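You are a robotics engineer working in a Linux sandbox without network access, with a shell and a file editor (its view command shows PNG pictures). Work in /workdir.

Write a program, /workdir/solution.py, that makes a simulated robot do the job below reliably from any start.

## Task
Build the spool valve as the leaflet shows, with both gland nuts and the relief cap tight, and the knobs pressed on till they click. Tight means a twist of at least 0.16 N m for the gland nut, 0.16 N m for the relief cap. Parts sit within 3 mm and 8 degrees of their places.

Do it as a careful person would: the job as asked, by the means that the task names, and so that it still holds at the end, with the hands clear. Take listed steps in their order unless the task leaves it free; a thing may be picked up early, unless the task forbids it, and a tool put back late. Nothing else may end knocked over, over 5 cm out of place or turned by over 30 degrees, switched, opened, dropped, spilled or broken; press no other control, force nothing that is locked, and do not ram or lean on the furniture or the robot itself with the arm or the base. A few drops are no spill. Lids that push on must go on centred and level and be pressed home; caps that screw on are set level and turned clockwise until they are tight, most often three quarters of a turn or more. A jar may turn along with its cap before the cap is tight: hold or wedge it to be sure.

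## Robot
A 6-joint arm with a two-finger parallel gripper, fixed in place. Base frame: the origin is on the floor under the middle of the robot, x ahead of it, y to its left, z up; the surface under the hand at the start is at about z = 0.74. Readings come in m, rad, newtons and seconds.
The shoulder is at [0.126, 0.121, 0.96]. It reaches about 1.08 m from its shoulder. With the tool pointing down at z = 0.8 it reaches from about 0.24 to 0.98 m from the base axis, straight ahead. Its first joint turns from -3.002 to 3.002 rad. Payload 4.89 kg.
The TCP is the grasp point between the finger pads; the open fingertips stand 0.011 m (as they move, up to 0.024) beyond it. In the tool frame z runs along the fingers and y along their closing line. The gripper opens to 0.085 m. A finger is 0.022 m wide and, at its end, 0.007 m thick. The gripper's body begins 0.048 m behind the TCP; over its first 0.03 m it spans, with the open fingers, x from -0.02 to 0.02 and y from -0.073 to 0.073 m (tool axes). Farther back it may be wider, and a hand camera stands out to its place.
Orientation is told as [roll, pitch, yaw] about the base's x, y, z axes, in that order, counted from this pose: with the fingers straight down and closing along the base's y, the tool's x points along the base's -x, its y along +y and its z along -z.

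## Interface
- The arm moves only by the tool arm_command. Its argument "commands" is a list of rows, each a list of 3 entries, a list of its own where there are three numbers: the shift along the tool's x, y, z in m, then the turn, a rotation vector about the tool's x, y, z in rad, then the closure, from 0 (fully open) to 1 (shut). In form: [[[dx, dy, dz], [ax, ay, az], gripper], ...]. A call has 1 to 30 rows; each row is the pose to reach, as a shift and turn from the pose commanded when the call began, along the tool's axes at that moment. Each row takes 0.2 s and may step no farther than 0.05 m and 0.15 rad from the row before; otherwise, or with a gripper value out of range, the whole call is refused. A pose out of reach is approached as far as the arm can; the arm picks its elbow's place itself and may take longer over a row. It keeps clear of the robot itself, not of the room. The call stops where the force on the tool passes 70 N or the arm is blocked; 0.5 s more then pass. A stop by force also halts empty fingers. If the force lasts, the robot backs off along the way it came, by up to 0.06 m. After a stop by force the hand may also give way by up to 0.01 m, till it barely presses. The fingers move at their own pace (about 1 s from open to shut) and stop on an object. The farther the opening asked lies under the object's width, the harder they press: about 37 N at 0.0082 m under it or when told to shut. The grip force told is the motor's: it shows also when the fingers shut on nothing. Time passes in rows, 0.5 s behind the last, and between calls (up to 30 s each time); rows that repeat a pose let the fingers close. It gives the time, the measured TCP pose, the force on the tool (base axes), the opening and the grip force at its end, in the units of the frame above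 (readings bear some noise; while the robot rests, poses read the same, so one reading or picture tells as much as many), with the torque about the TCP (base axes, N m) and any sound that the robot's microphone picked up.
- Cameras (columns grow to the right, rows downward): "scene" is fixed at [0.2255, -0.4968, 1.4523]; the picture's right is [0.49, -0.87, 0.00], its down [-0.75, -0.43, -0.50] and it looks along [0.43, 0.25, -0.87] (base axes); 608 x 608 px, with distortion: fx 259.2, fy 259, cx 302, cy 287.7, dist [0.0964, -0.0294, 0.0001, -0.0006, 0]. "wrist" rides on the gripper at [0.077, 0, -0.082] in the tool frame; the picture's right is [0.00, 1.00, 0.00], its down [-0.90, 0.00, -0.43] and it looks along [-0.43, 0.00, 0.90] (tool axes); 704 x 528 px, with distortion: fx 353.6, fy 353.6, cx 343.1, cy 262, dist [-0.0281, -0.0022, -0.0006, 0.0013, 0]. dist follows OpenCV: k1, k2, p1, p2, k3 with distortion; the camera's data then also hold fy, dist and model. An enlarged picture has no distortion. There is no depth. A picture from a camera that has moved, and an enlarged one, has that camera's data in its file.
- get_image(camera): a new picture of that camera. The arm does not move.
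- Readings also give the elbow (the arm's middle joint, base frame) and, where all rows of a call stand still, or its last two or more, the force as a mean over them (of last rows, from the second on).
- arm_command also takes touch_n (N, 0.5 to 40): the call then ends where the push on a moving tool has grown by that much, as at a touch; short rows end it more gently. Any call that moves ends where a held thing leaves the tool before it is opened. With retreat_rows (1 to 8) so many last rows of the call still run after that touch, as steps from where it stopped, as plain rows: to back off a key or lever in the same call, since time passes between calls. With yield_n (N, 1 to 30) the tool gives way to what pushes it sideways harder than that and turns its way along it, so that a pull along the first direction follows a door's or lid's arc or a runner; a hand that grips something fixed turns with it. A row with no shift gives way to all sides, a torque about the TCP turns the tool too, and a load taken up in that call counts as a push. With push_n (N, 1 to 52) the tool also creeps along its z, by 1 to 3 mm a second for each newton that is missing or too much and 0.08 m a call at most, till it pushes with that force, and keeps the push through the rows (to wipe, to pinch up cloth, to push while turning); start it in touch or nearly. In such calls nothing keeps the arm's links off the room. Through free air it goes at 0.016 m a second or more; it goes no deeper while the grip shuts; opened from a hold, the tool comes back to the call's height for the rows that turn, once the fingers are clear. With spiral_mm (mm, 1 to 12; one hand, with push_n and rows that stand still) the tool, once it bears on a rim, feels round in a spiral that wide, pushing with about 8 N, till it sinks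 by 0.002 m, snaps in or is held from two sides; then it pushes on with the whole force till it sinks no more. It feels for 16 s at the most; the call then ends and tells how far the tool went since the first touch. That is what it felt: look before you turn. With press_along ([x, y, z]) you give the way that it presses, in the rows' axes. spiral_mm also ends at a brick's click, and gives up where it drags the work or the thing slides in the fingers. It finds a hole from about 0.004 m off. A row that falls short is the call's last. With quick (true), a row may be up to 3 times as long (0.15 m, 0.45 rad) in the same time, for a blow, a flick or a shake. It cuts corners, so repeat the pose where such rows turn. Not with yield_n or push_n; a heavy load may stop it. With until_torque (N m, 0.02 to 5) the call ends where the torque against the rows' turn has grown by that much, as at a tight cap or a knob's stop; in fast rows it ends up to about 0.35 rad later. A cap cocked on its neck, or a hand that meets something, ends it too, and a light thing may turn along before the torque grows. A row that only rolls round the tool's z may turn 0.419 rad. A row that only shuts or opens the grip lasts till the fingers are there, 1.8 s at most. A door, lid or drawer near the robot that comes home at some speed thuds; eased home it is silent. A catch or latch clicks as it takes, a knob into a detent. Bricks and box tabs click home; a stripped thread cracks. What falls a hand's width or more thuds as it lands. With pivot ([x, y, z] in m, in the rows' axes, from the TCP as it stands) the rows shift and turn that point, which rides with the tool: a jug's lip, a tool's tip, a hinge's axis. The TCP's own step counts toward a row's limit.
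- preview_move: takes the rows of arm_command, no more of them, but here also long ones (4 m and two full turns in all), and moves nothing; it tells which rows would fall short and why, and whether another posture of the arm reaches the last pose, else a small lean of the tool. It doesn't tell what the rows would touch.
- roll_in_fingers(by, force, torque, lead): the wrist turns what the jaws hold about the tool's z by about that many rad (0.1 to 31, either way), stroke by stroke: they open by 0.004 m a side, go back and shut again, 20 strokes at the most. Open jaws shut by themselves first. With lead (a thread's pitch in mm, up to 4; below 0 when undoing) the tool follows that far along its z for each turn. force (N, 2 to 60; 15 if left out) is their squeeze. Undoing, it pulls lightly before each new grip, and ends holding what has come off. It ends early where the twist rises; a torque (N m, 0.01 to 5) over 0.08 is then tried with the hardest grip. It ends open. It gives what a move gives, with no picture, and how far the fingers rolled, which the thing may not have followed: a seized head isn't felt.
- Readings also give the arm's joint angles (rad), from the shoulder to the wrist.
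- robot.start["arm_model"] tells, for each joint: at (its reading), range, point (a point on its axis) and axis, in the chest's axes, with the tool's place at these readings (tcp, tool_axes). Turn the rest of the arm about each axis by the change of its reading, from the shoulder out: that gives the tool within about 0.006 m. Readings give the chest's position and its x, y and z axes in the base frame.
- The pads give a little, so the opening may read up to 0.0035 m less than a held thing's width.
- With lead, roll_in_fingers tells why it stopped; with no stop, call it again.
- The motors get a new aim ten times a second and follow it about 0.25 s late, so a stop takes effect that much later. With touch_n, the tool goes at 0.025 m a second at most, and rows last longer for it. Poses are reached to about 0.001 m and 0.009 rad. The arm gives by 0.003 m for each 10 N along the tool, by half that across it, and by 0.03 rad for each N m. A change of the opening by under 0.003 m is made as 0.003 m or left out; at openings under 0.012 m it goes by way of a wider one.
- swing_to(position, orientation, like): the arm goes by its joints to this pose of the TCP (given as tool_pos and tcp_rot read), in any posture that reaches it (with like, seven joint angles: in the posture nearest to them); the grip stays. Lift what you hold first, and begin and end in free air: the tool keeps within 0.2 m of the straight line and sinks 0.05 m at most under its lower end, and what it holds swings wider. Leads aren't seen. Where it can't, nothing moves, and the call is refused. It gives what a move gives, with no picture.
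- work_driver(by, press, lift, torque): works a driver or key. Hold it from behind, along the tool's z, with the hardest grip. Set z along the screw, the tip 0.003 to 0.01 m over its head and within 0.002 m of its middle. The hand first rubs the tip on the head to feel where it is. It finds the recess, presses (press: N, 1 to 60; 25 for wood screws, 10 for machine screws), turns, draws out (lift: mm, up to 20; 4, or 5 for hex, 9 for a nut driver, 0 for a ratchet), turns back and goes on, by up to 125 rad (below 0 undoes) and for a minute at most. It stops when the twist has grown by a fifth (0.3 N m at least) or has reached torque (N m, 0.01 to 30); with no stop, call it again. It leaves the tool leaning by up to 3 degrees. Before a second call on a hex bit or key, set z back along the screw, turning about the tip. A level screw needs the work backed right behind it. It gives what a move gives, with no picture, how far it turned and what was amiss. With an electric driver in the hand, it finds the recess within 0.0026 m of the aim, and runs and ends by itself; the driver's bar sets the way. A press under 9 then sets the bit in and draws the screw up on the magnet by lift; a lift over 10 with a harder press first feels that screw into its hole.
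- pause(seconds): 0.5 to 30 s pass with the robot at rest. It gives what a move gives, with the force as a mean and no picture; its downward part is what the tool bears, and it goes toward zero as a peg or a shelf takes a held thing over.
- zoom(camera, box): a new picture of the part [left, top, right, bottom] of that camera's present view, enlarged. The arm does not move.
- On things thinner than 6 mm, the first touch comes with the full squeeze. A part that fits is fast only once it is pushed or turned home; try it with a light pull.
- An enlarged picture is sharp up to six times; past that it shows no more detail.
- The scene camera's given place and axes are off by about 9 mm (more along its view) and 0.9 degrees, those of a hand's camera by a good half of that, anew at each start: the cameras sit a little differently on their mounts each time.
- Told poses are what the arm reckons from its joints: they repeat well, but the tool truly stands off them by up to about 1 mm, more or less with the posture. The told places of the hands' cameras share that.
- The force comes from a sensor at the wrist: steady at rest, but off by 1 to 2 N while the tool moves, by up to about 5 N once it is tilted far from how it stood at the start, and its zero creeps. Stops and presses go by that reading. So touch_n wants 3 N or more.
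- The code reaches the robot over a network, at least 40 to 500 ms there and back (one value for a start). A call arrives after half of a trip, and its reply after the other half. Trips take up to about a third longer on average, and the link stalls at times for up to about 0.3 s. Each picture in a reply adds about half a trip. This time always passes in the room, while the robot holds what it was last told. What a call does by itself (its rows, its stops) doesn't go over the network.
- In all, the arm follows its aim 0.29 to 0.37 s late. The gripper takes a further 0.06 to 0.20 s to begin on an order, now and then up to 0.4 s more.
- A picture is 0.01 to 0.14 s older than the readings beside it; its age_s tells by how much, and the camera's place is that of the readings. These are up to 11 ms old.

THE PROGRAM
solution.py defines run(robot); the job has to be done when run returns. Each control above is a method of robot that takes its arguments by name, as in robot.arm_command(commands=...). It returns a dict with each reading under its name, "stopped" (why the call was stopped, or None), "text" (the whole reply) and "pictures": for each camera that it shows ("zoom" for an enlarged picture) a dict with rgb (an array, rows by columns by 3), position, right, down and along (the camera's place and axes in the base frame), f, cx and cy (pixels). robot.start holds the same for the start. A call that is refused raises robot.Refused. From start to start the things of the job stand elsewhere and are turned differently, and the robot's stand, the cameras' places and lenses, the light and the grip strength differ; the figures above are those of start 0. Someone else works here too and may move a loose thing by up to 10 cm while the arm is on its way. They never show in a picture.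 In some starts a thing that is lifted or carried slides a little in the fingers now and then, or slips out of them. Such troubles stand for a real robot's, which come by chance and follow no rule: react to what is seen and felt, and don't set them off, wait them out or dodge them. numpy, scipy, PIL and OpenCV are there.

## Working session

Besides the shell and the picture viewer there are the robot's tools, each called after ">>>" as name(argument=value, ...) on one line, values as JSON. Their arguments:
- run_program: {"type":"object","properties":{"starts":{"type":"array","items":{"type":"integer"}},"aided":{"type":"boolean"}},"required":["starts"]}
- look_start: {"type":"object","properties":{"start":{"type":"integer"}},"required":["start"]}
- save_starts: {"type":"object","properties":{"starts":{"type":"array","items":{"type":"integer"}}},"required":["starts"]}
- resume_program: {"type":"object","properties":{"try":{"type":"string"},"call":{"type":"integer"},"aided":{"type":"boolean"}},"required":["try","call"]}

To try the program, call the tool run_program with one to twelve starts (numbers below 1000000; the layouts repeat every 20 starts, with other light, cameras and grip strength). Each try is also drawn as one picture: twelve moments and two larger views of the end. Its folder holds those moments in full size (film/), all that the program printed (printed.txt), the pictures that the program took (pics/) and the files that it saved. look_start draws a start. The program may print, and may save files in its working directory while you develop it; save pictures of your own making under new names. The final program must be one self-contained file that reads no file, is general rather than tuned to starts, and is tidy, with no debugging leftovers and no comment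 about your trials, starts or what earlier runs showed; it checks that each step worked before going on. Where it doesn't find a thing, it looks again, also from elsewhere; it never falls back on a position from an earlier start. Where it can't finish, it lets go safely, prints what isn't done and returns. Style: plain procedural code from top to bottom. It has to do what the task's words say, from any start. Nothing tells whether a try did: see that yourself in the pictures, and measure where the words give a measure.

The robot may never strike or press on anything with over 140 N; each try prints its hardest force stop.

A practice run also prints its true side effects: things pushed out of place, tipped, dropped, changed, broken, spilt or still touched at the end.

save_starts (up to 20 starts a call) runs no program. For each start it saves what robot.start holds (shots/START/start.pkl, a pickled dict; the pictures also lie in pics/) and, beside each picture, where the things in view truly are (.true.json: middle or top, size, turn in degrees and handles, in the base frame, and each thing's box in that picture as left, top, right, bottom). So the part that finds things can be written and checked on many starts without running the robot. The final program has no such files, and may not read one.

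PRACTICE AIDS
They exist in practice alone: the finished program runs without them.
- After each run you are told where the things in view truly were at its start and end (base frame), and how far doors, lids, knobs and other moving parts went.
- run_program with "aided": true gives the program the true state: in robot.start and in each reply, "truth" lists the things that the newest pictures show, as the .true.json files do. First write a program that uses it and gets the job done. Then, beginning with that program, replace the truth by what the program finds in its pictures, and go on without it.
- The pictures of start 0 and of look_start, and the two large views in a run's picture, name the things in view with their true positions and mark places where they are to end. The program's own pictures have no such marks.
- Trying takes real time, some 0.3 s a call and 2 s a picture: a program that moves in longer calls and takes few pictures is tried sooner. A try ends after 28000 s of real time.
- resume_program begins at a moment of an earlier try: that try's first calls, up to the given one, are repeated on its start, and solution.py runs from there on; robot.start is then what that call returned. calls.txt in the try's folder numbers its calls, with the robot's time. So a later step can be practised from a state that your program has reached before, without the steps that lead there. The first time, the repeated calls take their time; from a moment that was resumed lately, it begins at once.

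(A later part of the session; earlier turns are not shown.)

```bash
cd /workdir; cat src/h_handling.py
```

```text
# ---------------------------------------------------------------- planning how to take a part
# A part's tilt is the angle of its axis from upright: 0 standing, pi/2 lying, pi upside down.

def grasp_options(part):
    """Ways to take a part: a cost that grows with the work left to do, the tilt in which the part
    can be set down, the tool's yaw and lean, and where the fingertips meet the part."""
    shape = KINDS[part.kind]

    def option(cost, tilt, yaw, lean, rise, corner=None, station=0.0, width=shape.width):
        corner = 0.008 * min(1.0, abs(lean) / 0.4) if corner is None else corner
        anchor = np.r_[(part.centre + station * part.axis)[:2], floor_of(part) + rise]
        axes = attitude(yaw, lean)
        place = anchor - axes @ np.array([corner if lean >= 0 else -corner, 0, tip_reach(width)])
        return Record(cost=cost, tilt=tilt, place=place, axes=axes, width=width)

    if abs(part.axis[2]) > 0.7:
        yaws = world.facing + np.arange(24) * np.pi / 12
        tilt, rise = (0.0, shape.hold) if part.axis[2] > 0 else (np.pi, 3 * MM)
        for yaw, lean in product(yaws, (0, 0.18, -0.18, 0.35, -0.35, 0.5, -0.5, 0.7, -0.7, -0.9)):
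            cost = tilt + 1.5 * (lean != 0) + abs(lean)
            yield option(cost, tilt, yaw, lean, rise)
            for corner in (-0.005, 0.005) if lean == 0 else (-0.005,) if abs(lean) < 0.4 else ():
                yield option(cost + 1, tilt, yaw, lean, rise, corner)
        for yaw, lean, corner in product(yaws, (-0.95, -0.8, 0.65), (0.008, 0.005, 0.002)) if tilt else ():
            yield option(0.3 * (lean > 0) + 30 * (0.008 - corner), np.pi / 2, yaw, lean, rise, corner)
        return
    yaw, rise = bearing_of(part.axis), shape.radius - 0.009
    for turn, lean in product((0.0, np.pi), (-0.95, -0.8, -1.1, 0.5, 0.65, 0.8, 0.0, 0.25, -0.25)):
        from_top = np.cos(turn) * lean <= 0
        for rank, share in enumerate((0.45, 0.3, 0.17, 0.05)):
            station = shape.length / 2 - share * min(shape.length, 0.06)
            station *= -1 if shape.reversible and not from_top else 1
            if abs(lean) > 0.45 and (from_top or shape.reversible):
                yield option(0.2 * rank + 0.5 * (lean > 0), 0.0, yaw + turn, lean, rise, station=station)
            yield option(3 + 0.2 * rank + abs(lean), np.pi / 2, yaw + turn, lean, rise, station=station)
    for turn, lean, corner in product((np.pi / 2, -np.pi / 2), (0.0, 0.35, -0.35), (0.0, 0.005, -0.005)):
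        yield option(4 + abs(lean) + 100 * abs(corner), np.pi / 2, yaw + turn, lean, 0.0, corner, width=shape.length)


def bite(part, grasp):
    """How far inside the pads' edges the pads get hold of a part."""
    shape = KINDS[part.kind]
    _, low, high = shape.steps[-1]
    along = [0.0] if part.kind == "ball" else np.linspace(low + 1.5, high - 1.5, 16) * MM - shape.length / 2
    x, _, z = ((part.centre + np.outer(along, part.axis) - grasp.place) @ grasp.axes).T
    return np.minimum(PAD_HALF - abs(x), tip_reach(grasp.width) - z).max()


def hover_over(part, place):
    """The TCP's place for a last look, with the fingertips well above the part."""
    top = part.centre[2] + rest_height(part.kind, part.axis)
    return np.r_[place[:2], max(top + 0.045, place[2] + 0.05)]


def rated(part, option, margin, fixed, loose):
    """A grasp with the fingertips kept above what is under them and with its whole cost, or None if it won't do."""
    grasp = Record(**vars(option), opening=min(FULL_GAP, option.width + 2 * margin))
    spheres = hand_spheres(grasp.width, grasp.opening)
    tips = spheres[spheres[:, 2] > tip_reach(grasp.width) - MM, :3]
    beside, over = distances(fixed, grasp.place + tips @ grasp.axes.T)
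    grasp.place = grasp.place + max(0.0, 2 * MM - over[beside < 1.5 * MM].min()) * UP
    grasp.hover, depth = hover_over(part, grasp.place), bite(part, grasp)
    if depth < 2.8 * MM or arm_points(grasp.hover, grasp.axes) is None:
        return None
    firm, grasp.space = (room(grasp.place, grasp.axes, spheres, solids) for solids in (fixed, loose))
    if firm < 1.5 * MM:
        return None
    space = min(firm + 0.003 * (firm > 0.005), grasp.space, 0.01)
    ends = part.centre + np.outer([-0.4, 0, 0.4], part.axis) * KINDS[part.kind].length
    grasp.cost += (0.4 * (margin < 0.005) + 30 * (0.01 - space) + 1200 * max(0, 0.003 - space)
                   + 200 * max(0, 0.005 - depth) + 0.05 * abs(wrist_roll(grasp.place, grasp.axes))
                   + 1.3 * behind_block(ends, wrist_camera(grasp.hover, grasp.axes).place).sum()
                   + 0.3 * (twist_between(arm.axes, grasp.axes) > 0.1)
                   + 2.0 * sum(twist_between(axes, grasp.axes) < 0.4 for axes in setbacks_at(part.centre)))
    return grasp


def choose_grasp(part):
    """The cheapest roomy grasp after which the part can be mounted or set down again."""
    fixed, loose = fixed_solids(), loose_solids(but=part)
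    grasps = [rated(part, option, margin, fixed, loose) for option in grasp_options(part) for margin in (0.007, 0.003)]
    for grasp in sorted(filter(None, grasps), key=lambda grasp: grasp.cost):
        hold = hold_of(part, grasp.place, grasp.axes, grasp.width)
        if fit_to_mount(hold) or choose_rest(hold, grasp.tilt, part.centre, but=part):
            return grasp
    return None


def hold_of(part, place, axes, width):
    """A part's pose in the tool frame once the fingers have centred it."""
    axis = axes.T @ part.axis
    endwise = abs(axis[1]) > 0.7
    axis = -UP if part.kind == "ball" else unit(axis * ([0, 1, 0] if endwise else [1, 0, 1]))
    if KINDS[part.kind].reversible and axis[2] > 0:
        axis = -axis
    return Record(kind=part.kind, centre=axes.T @ (part.centre - place) * [1, 0, 1], axis=axis, width=width,
                  endwise=endwise, doubtful=False)


def upright_lean(hold):
    """The lean of the tool at which the held part stands upright."""
    return float(np.arctan2(-hold.axis[0], -hold.axis[2]))


def foot_of(hold):
    return hold.centre - hold.axis * KINDS[hold.kind].length / 2


def fit_to_mount(hold):
    """Whether the hold is good enough to put the part into the valve."""
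    lean, offset = (0.1, 0.003) if hold.kind in THREADED else (0.25, 0.009)
    free_end = foot_of(hold)[2] - tip_reach(hold.width)
    return (not hold.endwise and not hold.doubtful and abs(upright_lean(hold)) < lean
            and abs(hold.centre[0]) < offset and free_end > min(KINDS[hold.kind].hold - 3 * MM, 0.012))


def choose_rest(hold, tilt, near, but=None):
    """The tool's pose that sets a held part down on a free spot with that tilt, or None.

    A part is laid only so that the hand can then come from its top end to stand it up.
    """
    upright = upright_lean(hold)
    lean = 0.0 if hold.endwise else upright - np.copysign(tilt, upright)
    axes, spheres = attitude(0.0, lean), hand_spheres(hold.width, hold.width + 0.012)
    height = rest_height(hold.kind, axes @ hold.axis) - (axes @ hold.centre)[2]
    if abs(lean) > 1.2 or (spheres[:, :3] @ axes[2] - spheres[:, 3]).min() + height < 1.5 * MM:
        return None
    bench, *solids = fixed_solids() + loose_solids(but)
    spots = [bench_point(0.04 * i, 0.04 * j) for i in range(-10, 11) for j in range(-6, 4)]
    spots = [spot for spot in spots if world.open_space[tuple(map_cells(spot))] > 0.035
             and 0.45 < flat_distance(spot, SHOULDER) < 0.8 and distances(solids, spot)[0].min() > 0.05
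             and not setbacks_at(spot, 0.03)]
    spots.sort(key=lambda spot: flat_distance(spot, near) + flat_distance(spot, world.block))
    for spot, turn in product(spots[:40], (0, 0.5, -0.5, 1.0, -1.0, 1.6, -1.6, 2.1, -2.1, 2.6, -2.6)):
        axes = attitude(bearing_of(spot - SHOULDER) + turn, lean)
        poses = [(np.r_[(spot - axes @ hold.centre)[:2], world.bench + height], axes)]
        axis = axes @ hold.axis
        if abs(axis[2]) < 0.7:
            poses.append((spot + 0.03 * UP + 0.02 * axis, attitude(bearing_of(axis), -0.9)))
        if all(room(place, turn_of_tool, spheres, solids) > 0.015 and room(place, turn_of_tool, spheres, [bench]) > 0
               and arm_points(place + 0.1 * UP, turn_of_tool) is not None for place, turn_of_tool in poses):
            return poses[0]
    return None


# ---------------------------------------------------------------- taking and setting down

def close_look(point, field):
    """An enlarged picture of a point; it also tells the tool's pose better than a reading does."""
    view = photo_of(point, field)
    arm.place, arm.axes = view.tool
    return view


def look_closely(part):
    """The part as a picture from just above it shows it."""
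    view = close_look(part.centre, 0.12)
    others = [guess for guess in guesses(view, [view], part.kind, part.centre, 0.012)
              if abs(floor_of(guess) - floor_of(part)) < MM]
    fits = [fit_part([view], guess) for guess in [part] + sorted(others, key=lambda guess: -guess.score)[:5]]
    return max(fits, key=lambda fit: fit.score + 0.04 * (fit.axis @ part.axis > 0.9))


def still_held():
    return arm.hold is not None and arm.reading["finger_gap"] > arm.hold.width - 0.006


def held_outline(view, centre, axis):
    """The outline of the held part for a pose in the tool frame."""
    place, axes = view.tool
    return part_outline(arm.hold.kind, place + axes @ centre, axes @ axis, view.place)


def note_hold():
    """Record how the part shows in the fingers, so that a slide can be told later."""
    hold = arm.hold
    view = photo_of(arm.place + arm.axes @ hold.centre, 0.1)

    def pose(values):
        return hold.centre + values[:3], turned([0, values[3], 0]) @ hold.axis

    hold.seen = pose(align(lambda v: [(view, held_outline(view, *pose(v)))], np.zeros(4), (0.002, 0.002, 0.002, 0.05),
                           np.geomspace(1.5 * MM, 0.25 * MM, 9)))
    hold.doubtful = edge_score(view, held_outline(view, *hold.seen)) < 0.3


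def check_hold():
    """See whether the part has slid down or swung in the fingers, and correct its pose."""
    hold = arm.hold
    view = close_look(arm.place + arm.axes @ hold.centre, 0.1)
    pivot = (tip_reach(hold.width) - 0.008) * UP

    def slid(centre, axis, values):
        swing = turned([0, values[1] * (hold.kind != "ball"), 0])
        return pivot + swing @ (centre - pivot) + values[0] * UP, swing @ axis

    def outline(values):
        return held_outline(view, *slid(*hold.seen, values))

    trials = sorted(product(np.arange(-0.002, 0.0101, 0.002), np.linspace(-0.24, 0.24, 7)),
                    key=lambda values: -edge_score(blurred(view), outline(values)))
    fits = [align(lambda v: [(view, outline(v))], guess, (0.002, 0.05), np.geomspace(1.2 * MM, 0.25 * MM, 8))
            for guess in [(0, 0)] + trials[:3]]
    best = max(fits, key=lambda values: edge_score(view, outline(values)) - 15 * abs(values[0]) - 0.5 * abs(values[1]))
    hold.doubtful = edge_score(view, outline(best)) < 0.3
    if not hold.doubtful:
        (hold.centre, hold.axis), hold.seen = slid(hold.centre, hold.axis, best), slid(*hold.seen, best)


def close_on(part, grasp):
    """Go down round a part, grip it and lift it; tell whether the hand has it."""
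    top = part.centre[2] + rest_height(part.kind, part.axis)
    above = np.r_[grasp.place[:2], max(top + 0.03, grasp.place[2] + 0.015)]
    arm.gap = grasp.opening
    if glide(above, grasp.axes) and lower(above[2] - grasp.place[2]):
        if -0.004 < set_gap(grasp.width - 0.009) - grasp.width < 0.002:
            arm.hold = hold_of(part, grasp.place, grasp.axes, grasp.width)
            world.parts = [other for other in world.parts if other is not part]
            if fit_to_mount(arm.hold):
                note_hold()
        else:
            set_gap(grasp.opening)
    glide(np.r_[arm.place[:2], grasp.hover[2]])
    return arm.hold is not None


def pick_up(part):
    """Try to take a part, or first a neighbour that leaves the fingers no room; arm.hold tells the outcome."""
    grasp = choose_grasp(part)
    if grasp is None:
        world.setbacks.append((part.centre, arm.axes))
        return
    if grasp.space < MM:
        spheres = hand_spheres(grasp.width, grasp.opening)
        neighbour = min((other for other in world.parts if other is not part and other.sure),
                        key=lambda other: room(grasp.place, grasp.axes, spheres, part_solids(other)))
        other_grasp = None if setbacks_at(neighbour.centre) else choose_grasp(neighbour)
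        if other_grasp and other_grasp.space > grasp.space:
            part, grasp = neighbour, other_grasp
    for _ in range(3):
        arm.gap, planned = grasp.opening, grasp
        if not travel(grasp.hover, grasp.axes):
            break
        seen = look_closely(part)
        if seen.score < 0.3:
            break
        part.centre, part.axis = seen.centre, seen.axis
        grasp = choose_grasp(part)
        if grasp is None:
            break
        if twist_between(planned.axes, grasp.axes) < 0.1 and flat_distance(planned.place, grasp.place) < 0.006:
            if close_on(part, grasp):
                return
            break
    world.setbacks.append((part.centre, planned.axes))
    search_near(part.centre)


def let_go():
    """Open the fingers a little and lift them clear."""
    set_gap(min(FULL_GAP, arm.hold.width + 0.012))
    arm.hold = None
    glide(arm.place + 0.05 * UP)
    trust_reading()


def put_down():
    """Set the held part on a free spot of the bench, as near to upright as the hold allows."""
    hold = arm.hold
    pose = next(filter(None, (choose_rest(hold, tilt, arm.place) for tilt in (0.0, np.pi / 2, np.pi))), None)
    if pose is None:
        raise Stuck(f"there is no free spot to set the {KINDS[hold.kind].name} down")
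    place, axes = pose
    centre, axis = place + axes @ hold.centre, axes @ hold.axis
    if not travel(place + 0.02 * UP, axes):
        world.setbacks.append((centre, axes))
        return
    lower(0.024, 3.0)
    if not still_held():
        return
    if arm.place[2] > place[2] + 0.009:
        world.setbacks.append((centre, axes))
        return
    glide(arm.place + 0.6 * MM * UP)
    let_go()
    world.parts.append(Record(kind=hold.kind, centre=centre, axis=axis, score=0.7, sure=True, placed=True))
```

```bash
cd /workdir; cat src/i_mount.py dev/dbg.py
```

```text
# ---------------------------------------------------------------- building the valve

def foot_height():
    """How high over the bench the foot of the held part is."""
    return (measured_place() + arm.axes @ foot_of(arm.hold))[2] - world.bench


def working_yaw(neck):
    """A yaw with the fingers closing across the block, and the wrist's roll far from its ends."""
    yaws = world.facing + np.array([np.pi / 2, -np.pi / 2])
    return min(yaws, key=lambda yaw: abs(wrist_roll(world.necks[neck] + 0.05 * UP, attitude(yaw))))


def over_neck(neck, height):
    return np.r_[world.necks[neck, :2], world.bench + height]


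def held_over_neck(neck, height):
    """The tool's pose that holds the part upright over a neck with its foot at a height."""
    axes = attitude(working_yaw(neck), upright_lean(arm.hold))
    return over_neck(neck, height) - axes @ foot_of(arm.hold), axes


def enter(step):
    """Lower the held part into or onto its seat as far as the fingers allow; tell whether it went in."""
    if not travel(*held_over_neck(step.neck, step.entry + 0.02)) or not still_held():
        return False
    check_hold()
    if not fit_to_mount(arm.hold):
        return False
    place, axes = held_over_neck(step.neck, step.entry + 0.006)
    glide(place, axes)
    goal = step.rest
    if step.entry <= NECK_TOP:
        hand = hand_spheres(arm.hold.width, arm.hold.width)[:, :3]
        headroom = (place + hand @ axes.T)[:, 2].min() - world.necks[step.neck, 2] - 1.2 * MM
        goal = max(goal, step.entry + 0.006 - headroom)
    deep_enough = goal + np.clip(0.3 * (step.entry - goal), 0.002, 0.004)
    for _ in range(3):
        free = lower(foot_height() - goal + (0.004 if goal == step.rest else 0))
        if still_held() and (step.kind == "cap" or not free and foot_height() > deep_enough):
            push(6, spiral_mm=3)
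        if not still_held():
            return False
        if foot_height() < deep_enough:
            return True
    glide(np.r_[arm.place[:2], place[2] + 0.015])
    return False


def screw_on(step):
    """Turn a nut or cap clockwise, stroke by stroke, till it is tight; tell whether it is."""
    shape, yaw = KINDS[step.kind], working_yaw(step.neck)
    middle, total = world.necks[step.neck], 0.0

    def grip_place(turned_so_far):
        foot = max(step.home, step.rest - PITCH * turned_so_far / (2 * np.pi))
        return np.r_[middle[:2], world.bench + foot + shape.hold + tip_reach(shape.width)]

    def regrip():
        """Take hold anew at the start of a stroke; tell the sensor's reading without a twist."""
        set_gap(shape.width + 0.008)
        glide(arm.place, attitude(bearing_of(-arm.axes[:, 0])))
        glide(grip_place(total), attitude(yaw + STROKE / 2), turn=0.4)
        slack = arm.reading["wrist_torque"][2]
        if set_gap(shape.width - 0.009) < shape.width - 0.004:
            raise Stuck(f"the {shape.name} is no longer on its neck")
        return slack

    if arm.hold:
        middle = arm.place + arm.axes @ arm.hold.centre
        swing = turned(-STROKE / 2 * UP)
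        glide(middle + swing @ (arm.place - middle) - 0.5 * MM * UP, swing @ arm.axes, until_torque=0.12)
        arm.hold, total = None, STROKE / 2
    else:
        arm.gap = shape.width + 0.008
        travel(grip_place(0) + 0.03 * UP, attitude(yaw))
    twist = 0.0
    while total < 36 and twist < TIGHT_ENOUGH:
        regrip()
        if glide(grip_place(total + STROKE), attitude(yaw - STROKE / 2), turn=0.2, until_torque=0.12):
            total += STROKE
            continue
        total += twist_between(attitude(yaw + STROKE / 2), arm.axes)
        slack = regrip()
        for angle in np.arange(1, 21) * 0.05:
            glide(grip_place(total), attitude(yaw + STROKE / 2 - angle))
            twist = max(twist, abs(arm.reading["wrist_torque"][2] - slack))
            if twist > TIGHT:
                break
        total += angle
    set_gap(shape.width + 0.012)
    glide(arm.place + 0.05 * UP)
    trust_reading()
    return twist >= TIGHT_ENOUGH


def felt_foot(step):
    """Where the foot of the part under the fingertips is, going by their height."""
    return measured_place()[2] - tip_reach(arm.gap) - world.bench - KINDS[step.kind].length


def feel(step):
    """Set the fingertips lightly on top of a part in its seat; tell how high its foot is, or None if it is absent."""
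    arm.gap = 0.02 if step.kind == "nut" else 0.0
    start = step.entry + KINDS[step.kind].length + tip_reach(arm.gap)
    axes = attitude(working_yaw(step.neck))
    if not travel(over_neck(step.neck, start + 0.012), axes):
        raise Stuck("the hand could not get over the block")
    set_gap(arm.gap)
    glide(over_neck(step.neck, start + 0.004), axes)
    return None if lower(step.entry - step.home + 0.009) else felt_foot(step)


def press_home(step):
    """Press on the part under the fingertips, harder and harder, till it is home or a knob has clicked."""
    for force in (12, 20, 30, 38, 45, 52):
        if arm.clicked if step.kind == "knob" else felt_foot(step) < step.home + MM:
            return True
        push(force)
        glide(arm.place + 0.015 * UP)
        lower(0.03)
    return arm.clicked if step.kind == "knob" else felt_foot(step) < step.home + MM


def seen_in_bore(step):
    """Whether a picture straight down the bore shows the part at its bottom."""
    shape = KINDS[step.kind]
    arm.gap, axes = FULL_GAP, attitude(working_yaw(step.neck))
    if not travel(over_neck(step.neck, NECK_TOP + 0.17) - axes @ CAMERA_PLACE, axes):
        raise Stuck("the hand could not get over the block")
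    top = over_neck(step.neck, step.home + shape.length)
    view = photo_of(top, 0.06)
    pixels = project(view, np.array([ring(top, share * shape.radius, 40)[0] for share in np.linspace(0.1, 0.95, 12)]))
    view.share = sample(colours(view)[shape.colour].astype(np.float32), pixels).mean()
    return True


def seated(step):
    """Whether the part is in its seat; if it stands out of the block, the fingertips then rest on it."""
    if step.kind in SUNKEN:
        return seen_in_bore(step)
    foot = feel(step)
    return foot is not None and foot < step.entry - 0.003


def bring(step):
    """Fetch a part and get it into its seat, whatever happens to it on the way."""
    misses = 0
    for _ in range(50):
        if arm.hold is None:
            pick_up(next_part(step.kind, step.neck))
        elif not still_held():
            where = arm.place
            let_go()
            arm.robot.pause(seconds=2)
            if flat_distance(where, world.necks[step.neck]) < 0.025 and seated(step):
                return
            search_near(where)
        elif arm.hold.kind != step.kind or not fit_to_mount(arm.hold) or misses == 2:
            misses = 0
            put_down()
        elif not enter(step):
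            misses += 1
        elif step.kind in THREADED:
            return
        else:
            let_go()
            if seated(step):
                return
            search_near(world.necks[step.neck])
    raise Stuck(f"the {KINDS[step.kind].name} could not be brought into its place")


def mount(step):
    """Put a part in its place, make it fast, and check that it is home."""
    shape = KINDS[step.kind]
    arm.clicked = False
    bring(step)
    if step.kind in THREADED:
        if not screw_on(step):
            raise Stuck(f"the {shape.name} did not get tight")
        foot = feel(step)
        if foot is None or foot > step.home + 0.002:
            raise Stuck(f"the {shape.name} is tight but not down on its seat")
    elif step.kind not in SUNKEN and not press_home(step):
        raise Stuck(f"the {shape.name} did not go home")
    if step.kind not in SUNKEN:
        glide(arm.place + 0.05 * UP)
        trust_reading()
        world.mounted.append((step.neck, shape.width / 2, step.home + shape.length))
    world.wanted[step.kind] -= 1


def withdraw():
    """Set down what the hand still holds and take the hand well clear of the work."""
    if still_held():
        with suppress(Stuck):
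            put_down()
    if still_held():
        lower(arm.place[2] - world.bench)
    if arm.hold:
        let_go()
    for place, axes in climb(arm.place, arm.axes, world.bench + 0.28)[1:]:
        glide(place, axes)


def run(robot):
    arm.robot, arm.reading, arm.gap, arm.hold, arm.clicked = robot, robot.start, FULL_GAP, None, False
    arm.bias, arm.biases = np.zeros(3), []
    trust_reading()
    world.mount, world.bench = np.zeros(6), BENCH
    world.floors, world.studs, world.guards, world.leaflet = [], [], [], []
    world.parts, world.mounted, world.setbacks = [], [], []
    world.wanted = {kind: len(necks) for kind, necks, *_ in STEPS}
    steps = [Record(kind=kind, neck=neck, entry=entry * MM, rest=rest * MM, home=home * MM)
             for kind, necks, entry, rest, home in STEPS for neck in necks]
    try:
        survey(0, calibrate(*find_block()))
        while steps:
            mount(steps[0])
            steps.pop(0)
        print("The valve is built.")
    except (Stuck, robot.Refused) as trouble:
        print(f"Stopped: {trouble}.")
        print("Not done: " + ", ".join(f"{KINDS[step.kind].name} in bore {step.neck + 1}" for step in steps) + ".")
    with suppress(robot.Refused):
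        withdraw()


# ================================================================ debugging wrapper
import time as _time, traceback as _tb
np.set_printoptions(precision=4, suppress=True, linewidth=200)
_D = Record(last=None, truth=[], n=0, calls=0, view=None, depth=0)
_NAMES = {}


class _Proxy:
    def __init__(self, robot):
        self._r = robot
    def __getattr__(self, name):
        a = getattr(self._r, name)
        if name in ("start", "Refused"):
            return a
        def call(**k):
            _D.calls += 1
            r = a(**k)
            _D.last = r
            if r.get("truth"):
                _D.truth = r["truth"]
            if r.get("stopped") and not ("touch_n" in k or "until_torque" in k or "push_n" in k):
                _log("!! STOP", r["stopped"], r["tool_pos"], r["contact_force"])
            if "out of reach" in r.get("text", ""):
                _log("!! REACH", r["tool_pos"], r["tcp_rot"], r["joint angles"])
            if r.get("heard"):
                _log("!! HEARD", r["heard"])
            return r
        return call


def _log(*a):
    _D.clock = (_D.last.get("clock") if _D.last else 0) or getattr(_D, "clock", 0)
    with open("log.txt", "a") as f:
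        print("[%d %.0f]" % (_D.calls, _D.clock), " " * _D.depth, *a, file=f)


def _mm(v):
    return "(" + " ".join("%.1f" % (x * 1000) for x in np.ravel(v)) + ")"


def _near_truth(centre, name=None):
    c = [t for t in _D.truth if "centre" in t and (name is None or name in t["name"])]
    if not c:
        return ""
    t = min(c, key=lambda t: np.linalg.norm(np.array(t["centre"]) - centre))
    return "true[%s err %s tilt %s yaw %s]" % (t["name"], _mm(centre - np.array(t["centre"])), t.get("tilt"), t.get("yaw"))


def _show(tag, view, outlines):
    img = view.rgb.copy()
    for o in outlines:
        for p, w in zip(project(view, o[0]), o[2]):
            if w > 0:
                cv2.circle(img, (int(round(p[0])), int(round(p[1]))), 1, (255, 0, 255), -1)
    cv2.imwrite("v%03d_%s.jpg" % (_D.calls, tag.replace(" ", "")), img[..., ::-1], [cv2.IMWRITE_JPEG_QUALITY, 88])


def _part(p):
    return "%s %s ax %s s=%.2f" % (p.kind, _mm(p.centre), np.round(p.axis, 2), getattr(p, "score", -1))


def _wrap(name, before=None, after=None, nest=False):
    f = globals().get(name)
    if f is None:
        return
    def g(*a, **k):
        if before:
            before(*a, **k)
        _D.depth += nest
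        t0 = _time.process_time()
        try:
            r = f(*a, **k)
        finally:
            _D.depth -= nest
        _D.cpu = _time.process_time() - t0
        if after:
            after(r, *a, **k)
        return r
    globals()[name] = g


def _keep(r, *a, **k):
    _D.view = r


def _hold_log(tag, before):
    h = arm.hold; place, axes = _D.view.tool
    c = place + axes @ h.centre
    o = held_outline(_D.view, *h.seen)
    _log(tag, h.kind, _mm(h.centre), "lean %.3f" % upright_lean(h), "d", _mm(h.centre - before[0]), "%.3f" % (upright_lean(h) - before[1]),
         "seen-off", _mm(h.seen[0] - h.centre), "s=%.2f" % edge_score(_D.view, o), "!! DOUBT" if h.doubtful else "", _near_truth(c, KINDS[h.kind].name))
    _show("hold_" + h.kind, _D.view, [o])


def _before_hold(*a):
    _D.before = (arm.hold.centre.copy(), upright_lean(arm.hold))


_D.fits = []


def _after_close(r, part):
    rivals = [f.score for f in _D.fits if f.axis @ r.axis < 0.9 and not (KINDS[r.kind].reversible and f.axis @ r.axis < -0.9)]
    _log("close", _part(r), "rival %.2f" % max(rivals, default=0), "moved", _mm(r.centre - part.centre), "!! TURNED" if abs(r.axis @ part.axis) < 0.9 or (r.axis @ part.axis < 0 and not KINDS[r.kind].reversible) else "", _near_truth(r.centre, KINDS[r.kind].name))
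    _show("close_" + r.kind, _D.view, [part_outline(r.kind, r.centre, r.axis, _D.view.place)])


def _after_notes(r, *a, **k):
    _log("parts (cpu %.0f):" % _D.cpu, "; ".join("%s %s%s %.2f%s" % (p.kind, "(%.0f %.0f %.0f)" % tuple(p.centre * 1000), "" if p.axis[2] > 0.7 else "L" if p.axis[2] > -0.7 else "INV", p.score, "" if p.sure else "?") for p in world.parts if p.sure or p.score > 0.35))


def _after_bore(r, step):
    _log("bore", step.kind, r, "share %.3f" % getattr(_D.view, "share", -1))
    _show("bore_" + step.kind, _D.view, [])


def _force():
    r = arm.reading
    return "F %s T %.2f gap %.1f" % (np.round(r["contact_force"], 1), r["wrist_torque"][2], r["finger_gap"] * 1000)


def _grasp(r):
    if r is None:
        return "!! NONE"
    z = r.axes[:, 2]
    return "cost %.2f tilt %.1f lean %.2f yaw %.2f width %.0f open %.0f space %.1f" % (r.cost, r.tilt, np.arcsin(-r.axes[2, 0]), bearing_of(-r.axes[:, 0]), r.width * 1000, r.opening * 1000, r.space * 1000)


_wrap("photo", after=_keep)
_wrap("note_hold", before=_before_hold, after=lambda r: _hold_log("note", _D.before))
_wrap("check_hold", before=_before_hold, after=lambda r: _hold_log("check", _D.before))
_wrap("fit_part", after=lambda r, *a: _D.fits.append(r))
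_wrap("look_closely", before=lambda p: _D.fits.clear(), after=_after_close)
_wrap("note_parts", after=_after_notes)
_wrap("seen_in_bore", after=_after_bore)
_wrap("calibrate", after=lambda r, *a: _log("calibrated", world.block, world.mount, "bias", _mm(arm.bias), len(r)))
_wrap("survey", before=lambda *a, **k: _log("SURVEY", a[0]), nest=True)
_wrap("search_near", before=lambda p, *a: _log("SEARCH near", _mm(p)), nest=True)
_wrap("views_behind_block", after=lambda r: len(r) == 2 or _log("!! behind", len(r)))
_wrap("mount", before=lambda s: _log("MOUNT", s.kind, s.neck), nest=True)
_wrap("pick_up", before=lambda p: _log("pick", _part(p)), after=lambda r, p: arm.hold or _log("!! NOT PICKED", _force()), nest=True)
_wrap("choose_grasp", after=lambda r, p: _log("grasp", _grasp(r), "cpu %.1f" % _D.cpu))
_wrap("close_on", after=lambda r, *a: r or _log("!! MISSED"))
_wrap("put_down", after=lambda r, *a: _log("put", _part(world.parts[-1]) if arm.hold is None else "!! NOT PUT"), nest=True)
_wrap("enter", after=lambda r, *a: _log("enter ->", r or "!! NO", _force(), "foot %.1f" % (foot_height() * 1000) if arm.hold else ""))
_wrap("lower", after=lambda r, *a, **k: r or _log("touch", _mm(a[0]), _force(), "z %.1f" % ((measured_place()[2] - world.bench) * 1000)))
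_wrap("push", before=lambda *a, **k: setattr(_D, "p0", measured_place()), after=lambda r, *a, **k: _log("push", a, k, _force(), "moved", _mm(arm.axes.T @ (measured_place() - _D.p0)), (arm.reading["stopped"] or "")[17:50]))
_wrap("screw_on", after=lambda r, *a: _log("screw ->", r, _force()), nest=True)
_wrap("feel", after=lambda r, s: _log("feel", s.kind, r and "%.1f" % (r * 1000), "home %.1f" % (s.home * 1000)))
_wrap("press_home", after=lambda r, s: _log("home ->", r, "%.1f" % (felt_foot(s) * 1000)), nest=True)
_core_run = run


def run(robot):
    try:
        _core_run(_Proxy(robot))
    except Exception:
        print(_tb.format_exc())
    _log("end")


_core_mount = mount


def mount(step):
    if step.kind in SUNKEN:
        seen_in_bore(step)
    _core_mount(step)
```

```bash
cd /workdir; grep -E "MOUNT|feel|push|home|HEARD|bore|screw" runs/020_start4/log.txt | cut -c1-200 | head -80; echo; grep -E "MOUNT|feel|push|home|HEARD|bore|screw" runs/020_start2/log.txt | cut -c1-200 | head -100
```

```text
[58 0]  MOUNT sleeve 0
[76 188]   feel sleeve 20.5 home 21.7
[76 188]   home -> True 20.5
[77 190]  MOUNT sleeve 1
[94 224]   feel sleeve 20.7 home 21.7
[94 224]   home -> True 20.7
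[97 224]  bore spring True share 0.000
[97 224]  MOUNT spring 0
[112 248]   bore spring True share 0.450
[114 248]  bore spring True share 0.000
[114 248]  MOUNT spring 1
[129 277]   bore spring True share 0.377
[129 277]  MOUNT spool 0
[146 317]   feel spool 42.4 home 44.0
[146 317]   home -> True 42.4
[147 319]  MOUNT spool 1
[181 388]   feel spool 42.6 home 44.0
[181 388]   home -> True 42.6
[182 390]  MOUNT nut 0
[264 552]   screw -> True F [0.4 0.1 0. ] T -0.01 gap 54.2
[268 562]   feel nut 68.8 home 70.5
[269 563]  MOUNT nut 1
[351 728]   screw -> True F [0.  0.4 0. ] T -0.02 gap 54.2
[355 737]   feel nut 68.9 home 70.5
[356 739]  MOUNT knob 0
[373 770]   feel knob 111.2 home 111.0
[374 771]    push (12,) {} F [-0.7  1.1 12.3] T 0.01 gap 0.0 moved (0.0 -0.6 0.1) 
[377 776]    push (20,) {} F [-1.1  2.1 20.1] T 0.01 gap 0.0 moved (0.2 -0.6 0.3) 
[380 781]    push (30,) {} F [-2.7  2.2 27.6] T 0.01 gap 0.0 moved (-0.1 -0.6 0.4) 
[383 785]    push (38,) {} F [-3.6  2.4 33. ] T 0.01 gap 0.0 moved (0.0 -0.7 0.5) 
[386 789]    push (45,) {} F [-3.6  2.7 35.4] T 0.00 gap 0.0 moved (0.3 0.0 0.3) 
[389 794]    push (52,) {} F [-3.8  2.2 34.6] T -0.01 gap 0.0 moved (-0.1 -0.4 0.4) 
[391 796]   home -> False 111.5

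[58 0]  MOUNT sleeve 0
[82 197]   push (6,) {'spiral_mm': 3} F [ 1.4 -0.6  1.2] T 0.02 gap 27.9 moved (1.7 -0.6 38.4)  it sank and bears again, or is h
[88 208]   feel sleeve 19.9 home 21.7
[88 208]   home -> True 19.9
[89 210]  MOUNT sleeve 1
[101 248]   push (6,) {'spiral_mm': 3} F [  4.2 -12.2   4.3] T 0.01 gap 27.6 moved (0.8 0.2 37.6) 
[107 260]   feel sleeve 19.8 home 21.7
[107 260]   home -> True 19.8
[110 260]  bore spring True share 0.000
[110 260]  MOUNT spring 0
[125 279]   bore spring True share 0.034
[127 279]  bore spring True share 0.000
[127 279]  MOUNT spring 1
[142 303]   bore spring True share 0.051
[142 303]  MOUNT spool 0
[177 400]   push (6,) {'spiral_mm': 3} F [-8.1 -8.7  5.5] T 0.01 gap 11.6 moved (3.0 0.6 31.5) 
[183 411]   feel spool 41.9 home 44.0
[183 411]   home -> True 41.9
[184 412]  MOUNT spool 1
[213 467]   feel spool 41.9 home 44.0
[213 467]   home -> True 41.9
[214 469]  MOUNT nut 0
[295 618]   screw -> True F [0.9 0.2 0.1] T 0.01 gap 54.0
[299 627]   feel nut 68.2 home 70.5
[300 628]  MOUNT nut 1
[396 813]   screw -> True F [0.7 0.5 0.7] T 0.01 gap 54.0
[400 822]   feel nut 68.2 home 70.5
[401 823]  MOUNT knob 0
[413 855]   push (6,) {'spiral_mm': 3} F [1.5 0.5 2.7] T -0.01 gap 25.6 moved (-1.0 -1.7 8.5)  it sank and bears again, or is h
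[419 864]   feel knob 110.6 home 111.0
[420 865]    push (12,) {} F [ 0.1  0.2 11.9] T 0.01 gap 0.0 moved (-0.1 0.5 0.2) 
[423 870]    push (20,) {} F [-0.1 -0.8 18.9] T 0.04 gap 0.0 moved (-0.1 0.2 0.4) 
[426 874]    !! HEARD snap
[426 874]    push (30,) {} F [-1.5 -1.4 24.6] T 0.02 gap 0.0 moved (-0.0 -0.2 1.5) 
[428 876]   home -> True 109.4
[429 878]  MOUNT knob 1
[446 906]   feel knob 110.3 home 111.0
[447 908]    push (12,) {} F [-1.1  0.5 12.7] T 0.02 gap 0.0 moved (-0.4 0.7 -0.0) 
[450 912]    push (20,) {} F [-1.7  0.4 18.4] T 0.03 gap 0.0 moved (0.0 0.6 0.1) 
[453 916]    !! HEARD snap
[453 916]    push (30,) {} F [-2.9  0.7 26. ] T 0.01 gap 0.0 moved (0.6 0.3 1.2) 
[455 919]   home -> True 109.4
[458 919]  bore ball True share 0.000
[458 919]  MOUNT ball 2
[473 938]   bore ball True share 0.000
[475 938]  bore relief spring True share 0.000
[475 938]  MOUNT relief spring 2
[487 965]   push (6,) {'spiral_mm': 3} F [0.6 0.  2.2] T 0.03 gap 15.2 moved (0.8 0.5 11.6)  it sank and bears again, or is h
[491 965]   bore relief spring True share 0.562
[491 965]  MOUNT plunger 2
[503 992]   push (6,) {'spiral_mm': 3} F [1.4 0.1 1.8] T 0.03 gap 16.0 moved (-0.2 -0.6 8.5)  it sank and bears again, or is h
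[509 1002]   feel plunger 66.0 home 68.0
[509 1002]   home -> True 66.0
[510 1003]  MOUNT cap 2
[522 1025]   push (6,) {'spiral_mm': 3} F [2.2 0.2 1.6] T 0.02 gap 31.9 moved (0.0 0.0 0.0)  it sank and bears again, or is h
[592 1163]   screw -> True F [0.5 0.2 0.9] T 0.03 gap 44.8
[596 1170]   feel cap 68.7 home 70.5
```

```bash
cd /workdir; python3 dev/mont.py bores 6 300 0 1.0 runs/020_start2/v*_bore_*.jpg runs/020_start3/v*_bore_*.jpg runs/020_start5/v*_bore_*.jpg; ls runs/020_start[235]/v*_bore_*.jpg; cat dev/mont.py
```

```text
runs/020_start2/v110_bore_spring.jpg
runs/020_start2/v125_bore_spring.jpg
runs/020_start2/v127_bore_spring.jpg
runs/020_start2/v142_bore_spring.jpg
runs/020_start2/v458_bore_ball.jpg
runs/020_start2/v473_bore_ball.jpg
runs/020_start2/v475_bore_reliefspring.jpg
runs/020_start2/v491_bore_reliefspring.jpg
runs/020_start3/v122_bore_spring.jpg
runs/020_start3/v137_bore_spring.jpg
runs/020_start3/v139_bore_spring.jpg
runs/020_start3/v154_bore_spring.jpg
runs/020_start3/v440_bore_ball.jpg
runs/020_start3/v455_bore_ball.jpg
runs/020_start3/v457_bore_reliefspring.jpg
runs/020_start3/v686_bore_reliefspring.jpg
runs/020_start5/v095_bore_spring.jpg
runs/020_start5/v134_bore_spring.jpg
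runs/020_start5/v136_bore_spring.jpg
runs/020_start5/v151_bore_spring.jpg
runs/020_start5/v427_bore_ball.jpg
runs/020_start5/v442_bore_ball.jpg
runs/020_start5/v444_bore_reliefspring.jpg
runs/020_start5/v460_bore_reliefspring.jpg
import sys,pickle,cv2,numpy as np
def load(f):
    if f.endswith('.pkl'): return pickle.load(open(f,'rb'))['rgb'][...,::-1].copy()
    return cv2.imread(f)
def mont(ims,cols,w,out,flip=False,gain=1.0,labels=None):
    h=int(w*ims[0].shape[0]/ims[0].shape[1]); T=[]
    for k,i in enumerate(ims):
        i=cv2.resize(i,(w,h),interpolation=cv2.INTER_AREA)
        if flip: i=i[::-1,::-1].copy()
        if gain!=1: i=(255*(i/255.)**(1/gain)).astype(np.uint8)
        if labels: cv2.putText(i,str(labels[k]),(3,14),0,0.45,(0,255,255),1)
        T.append(i)
    while len(T)%cols: T.append(T[0]*0)
    cv2.imwrite(out,np.vstack([np.hstack(T[i:i+cols]) for i in range(0,len(T),cols)]))
if __name__=='__main__':
    out,cols,w,flip,gain=sys.argv[1:6]
    fs=sys.argv[6:]
    mont([load(f) for f in fs],int(cols),int(w),'/workdir/pics/'+out+'.png',int(flip),float(gain),[f.split('/')[-1][:-4] for f in fs])
```

View /workdir/pics/bores.png

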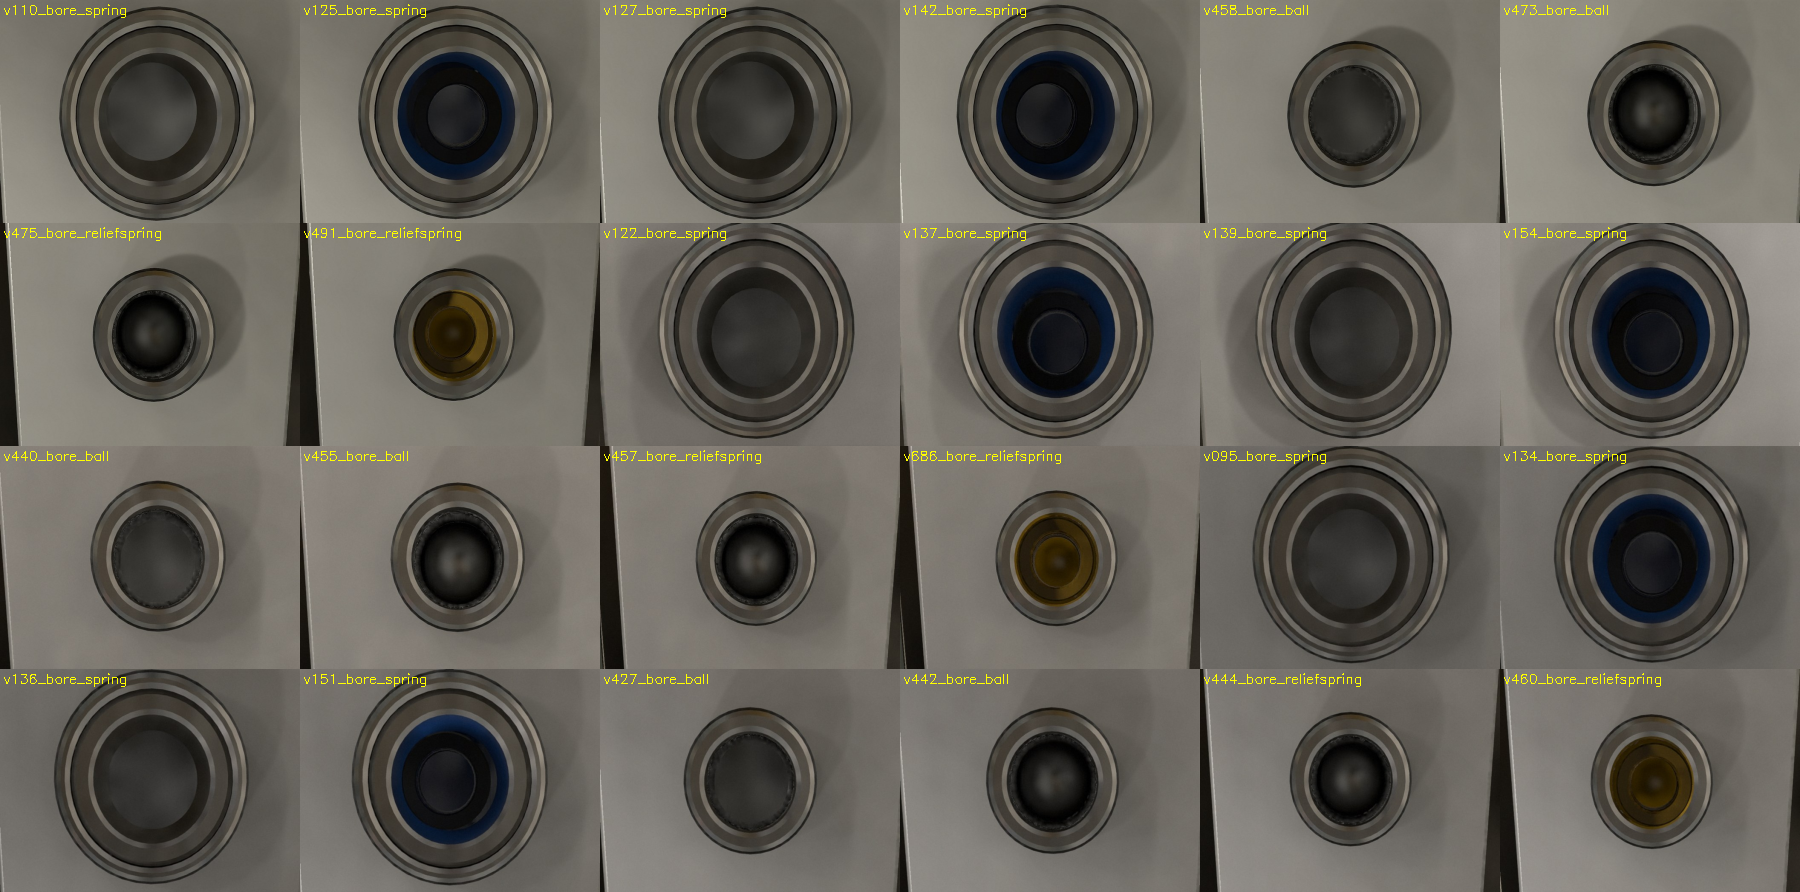

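```bash
cd /workdir; ls runs/020_start2/pics | head -8; ls runs/020_start2/pics | wc -l; f=$(ls runs/020_start2/pics/*zoom*.json | head -1); cat $f | head -c 700; echo; grep calibrated runs/020_start*/log.txt; ls runs/020_start2 | grep -v jpg; cat dev/dat.py dev/h7.py
```

```text
000_scene.json
000_scene.png
000_wrist.json
000_wrist.png
002_zoom.json
002_zoom.png
003_zoom.json
003_zoom.png
184
{"position": [0.6782, 0.0161, 1.1882], "right": [-0.0224, 0.9997, 0.0044], "down": [0.9043, 0.0184, 0.4265], "along": [0.4263, 0.0134, -0.9045], "f": 331.7, "cx": 344.2, "cy": 259.6, "age_s": 0.031}
runs/020_start2/log.txt:[22 0]  calibrated [0.6639 0.0506 0.7414 1.5704] [-0.0038 -0.0038 -0.0024  0.0087  0.0068 -0.008 ] bias (0.1 -0.9 0.2) 10
runs/020_start3/log.txt:[20 0]  calibrated [ 0.6828 -0.4002  0.7404  0.7767] [ 0.0006  0.0001  0.0046  0.0001 -0.0051  0.0084] bias (-0.3 0.6 0.2) 9
runs/020_start4/log.txt:[22 0]  calibrated [ 0.6485 -0.3628  0.7408  0.7868] [ 0.0024 -0.0096  0.0094  0.0035 -0.003  -0.0005] bias (-0.7 0.2 0.3) 10
runs/020_start5/log.txt:[20 0]  calibrated [ 0.6124 -0.4692  0.7403  0.7867] [ 0.0012  0.0011 -0.0033  0.0054  0.0019 -0.0015] bias (-0.5 -0.6 0.1) 9
calls.txt
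film
film.png
log.txt
pics
printed.txt
solution.py
from core import *
import pickle,glob
def MV(d):
    v=make_view(d['rgb'],d['place'],d['axes'],d['focus'],d['centre']); v.tool=d['tool']; return v
def load(s,run='0*'):
    D=pickle.load(open(sorted(glob.glob(f'/workdir/runs/{run}_start{s}/data.pkl'))[-1],'rb'))
    world.block=D['block'];world.bench=D['block'][2];world.mount=D['mount'];world.facing=D['facing'];world.necks=neck_tops(world.block)
    return D
STARTS=[1,2,3,4,6,7,8,10,12,14]
KN={k.name:n for n,k in KINDS.items()}
def draw(im,view,o,col=(0,255,255),s=1):
    for u,w in zip(project(view,o[0]),o[2]):
        if w>0: cv2.circle(im,(int(round((u[0]+.5)*s-.5)),int(round((u[1]+.5)*s-.5))),0,col,-1)
def part_fit(kind,c,a,views,lying,free_z=1e-5,w0=1.5):
    def sc(x):
        ax=heading(x[3]) if lying else UP
        return [(v,part_outline(kind,x[:3],ax,v.place)) for v in views]
    x=align(sc,np.r_[c,a],(.01,.01,free_z,.2),np.geomspace(w0*MM,.3*MM,10))
    return x,[edge_score(v,o) for v,o in sc(x)]
from dat import *
import sys,time
W={k:(2 if k in('sleeve','spring','spool','nut','knob') else 1) for k in KINDS}
for s in map(int,sys.argv[1:]):
    D=load(s);t0=time.time();V=[MV(d) for d in D['survey']]
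    world.bench_colour=np.median(np.log(np.concatenate([v.rgb[::8,::8].reshape(-1,3) for v in V])+8.),0)
    map_fixtures(V); t1=time.time()
    out=[]
    for t in D['truth']:
        if 'board' in t['name'] or t['name']=='leaflet':
            f=min(world.floors+world.leaflet,key=lambda f:flat_distance(f,t['centre'])); out.append((t['name'][:6],((f[:2]-t['centre'][:2])*1000).round().tolist(),round(np.degrees(f[2])-t['yaw']+45)%90-45,(f[3:5]*2000).round().tolist()))
    spots=[world.block[:3]+u*heading(world.block[3])+w*heading(world.facing) for u in np.arange(-.6,.61,.04) for w in np.arange(-.36,.37,.04)]
    V+=[corrected(MV(d),world.mount) for d,b in D['cal']]
    P=detect(V,W,spots)
    print("==",s,round(time.time()-t1),len(world.floors),len(world.leaflet))
    T=[t for t in D['truth'] if t['name'] in KN];ok=[];fp=[]
    for p in P:
        m=[t for t in T if KN[t['name']]==p.kind and np.linalg.norm(p.centre-t['centre'])<.004 and (p.kind=='ball' or (t['tilt']>45)==(p.axis[2]<.7))]
        if m: T.remove(m[0]); ok.append(f"{p.kind}{'L'*int(p.axis[2]<.7)} {p.score:.2f}")
        else: d=p.centre-world.block[:3]; fp.append(f"{p.kind}{'L'*int(abs(p.axis[2])<.7)}{'D'*int(p.axis[2]<-.7)} {p.score:.2f} ({d@heading(world.block[3]):.3f},{d@heading(world.facing):.3f},{d[2]:.3f})")
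    print(" ok",", ".join([o for o in sorted(ok) if float(o[-4:])<.58 or "ball" in o]));print(' FP',', '.join(fp[:5]));print(' MISS',[(t['name'],t['centre']) for t in T])
```

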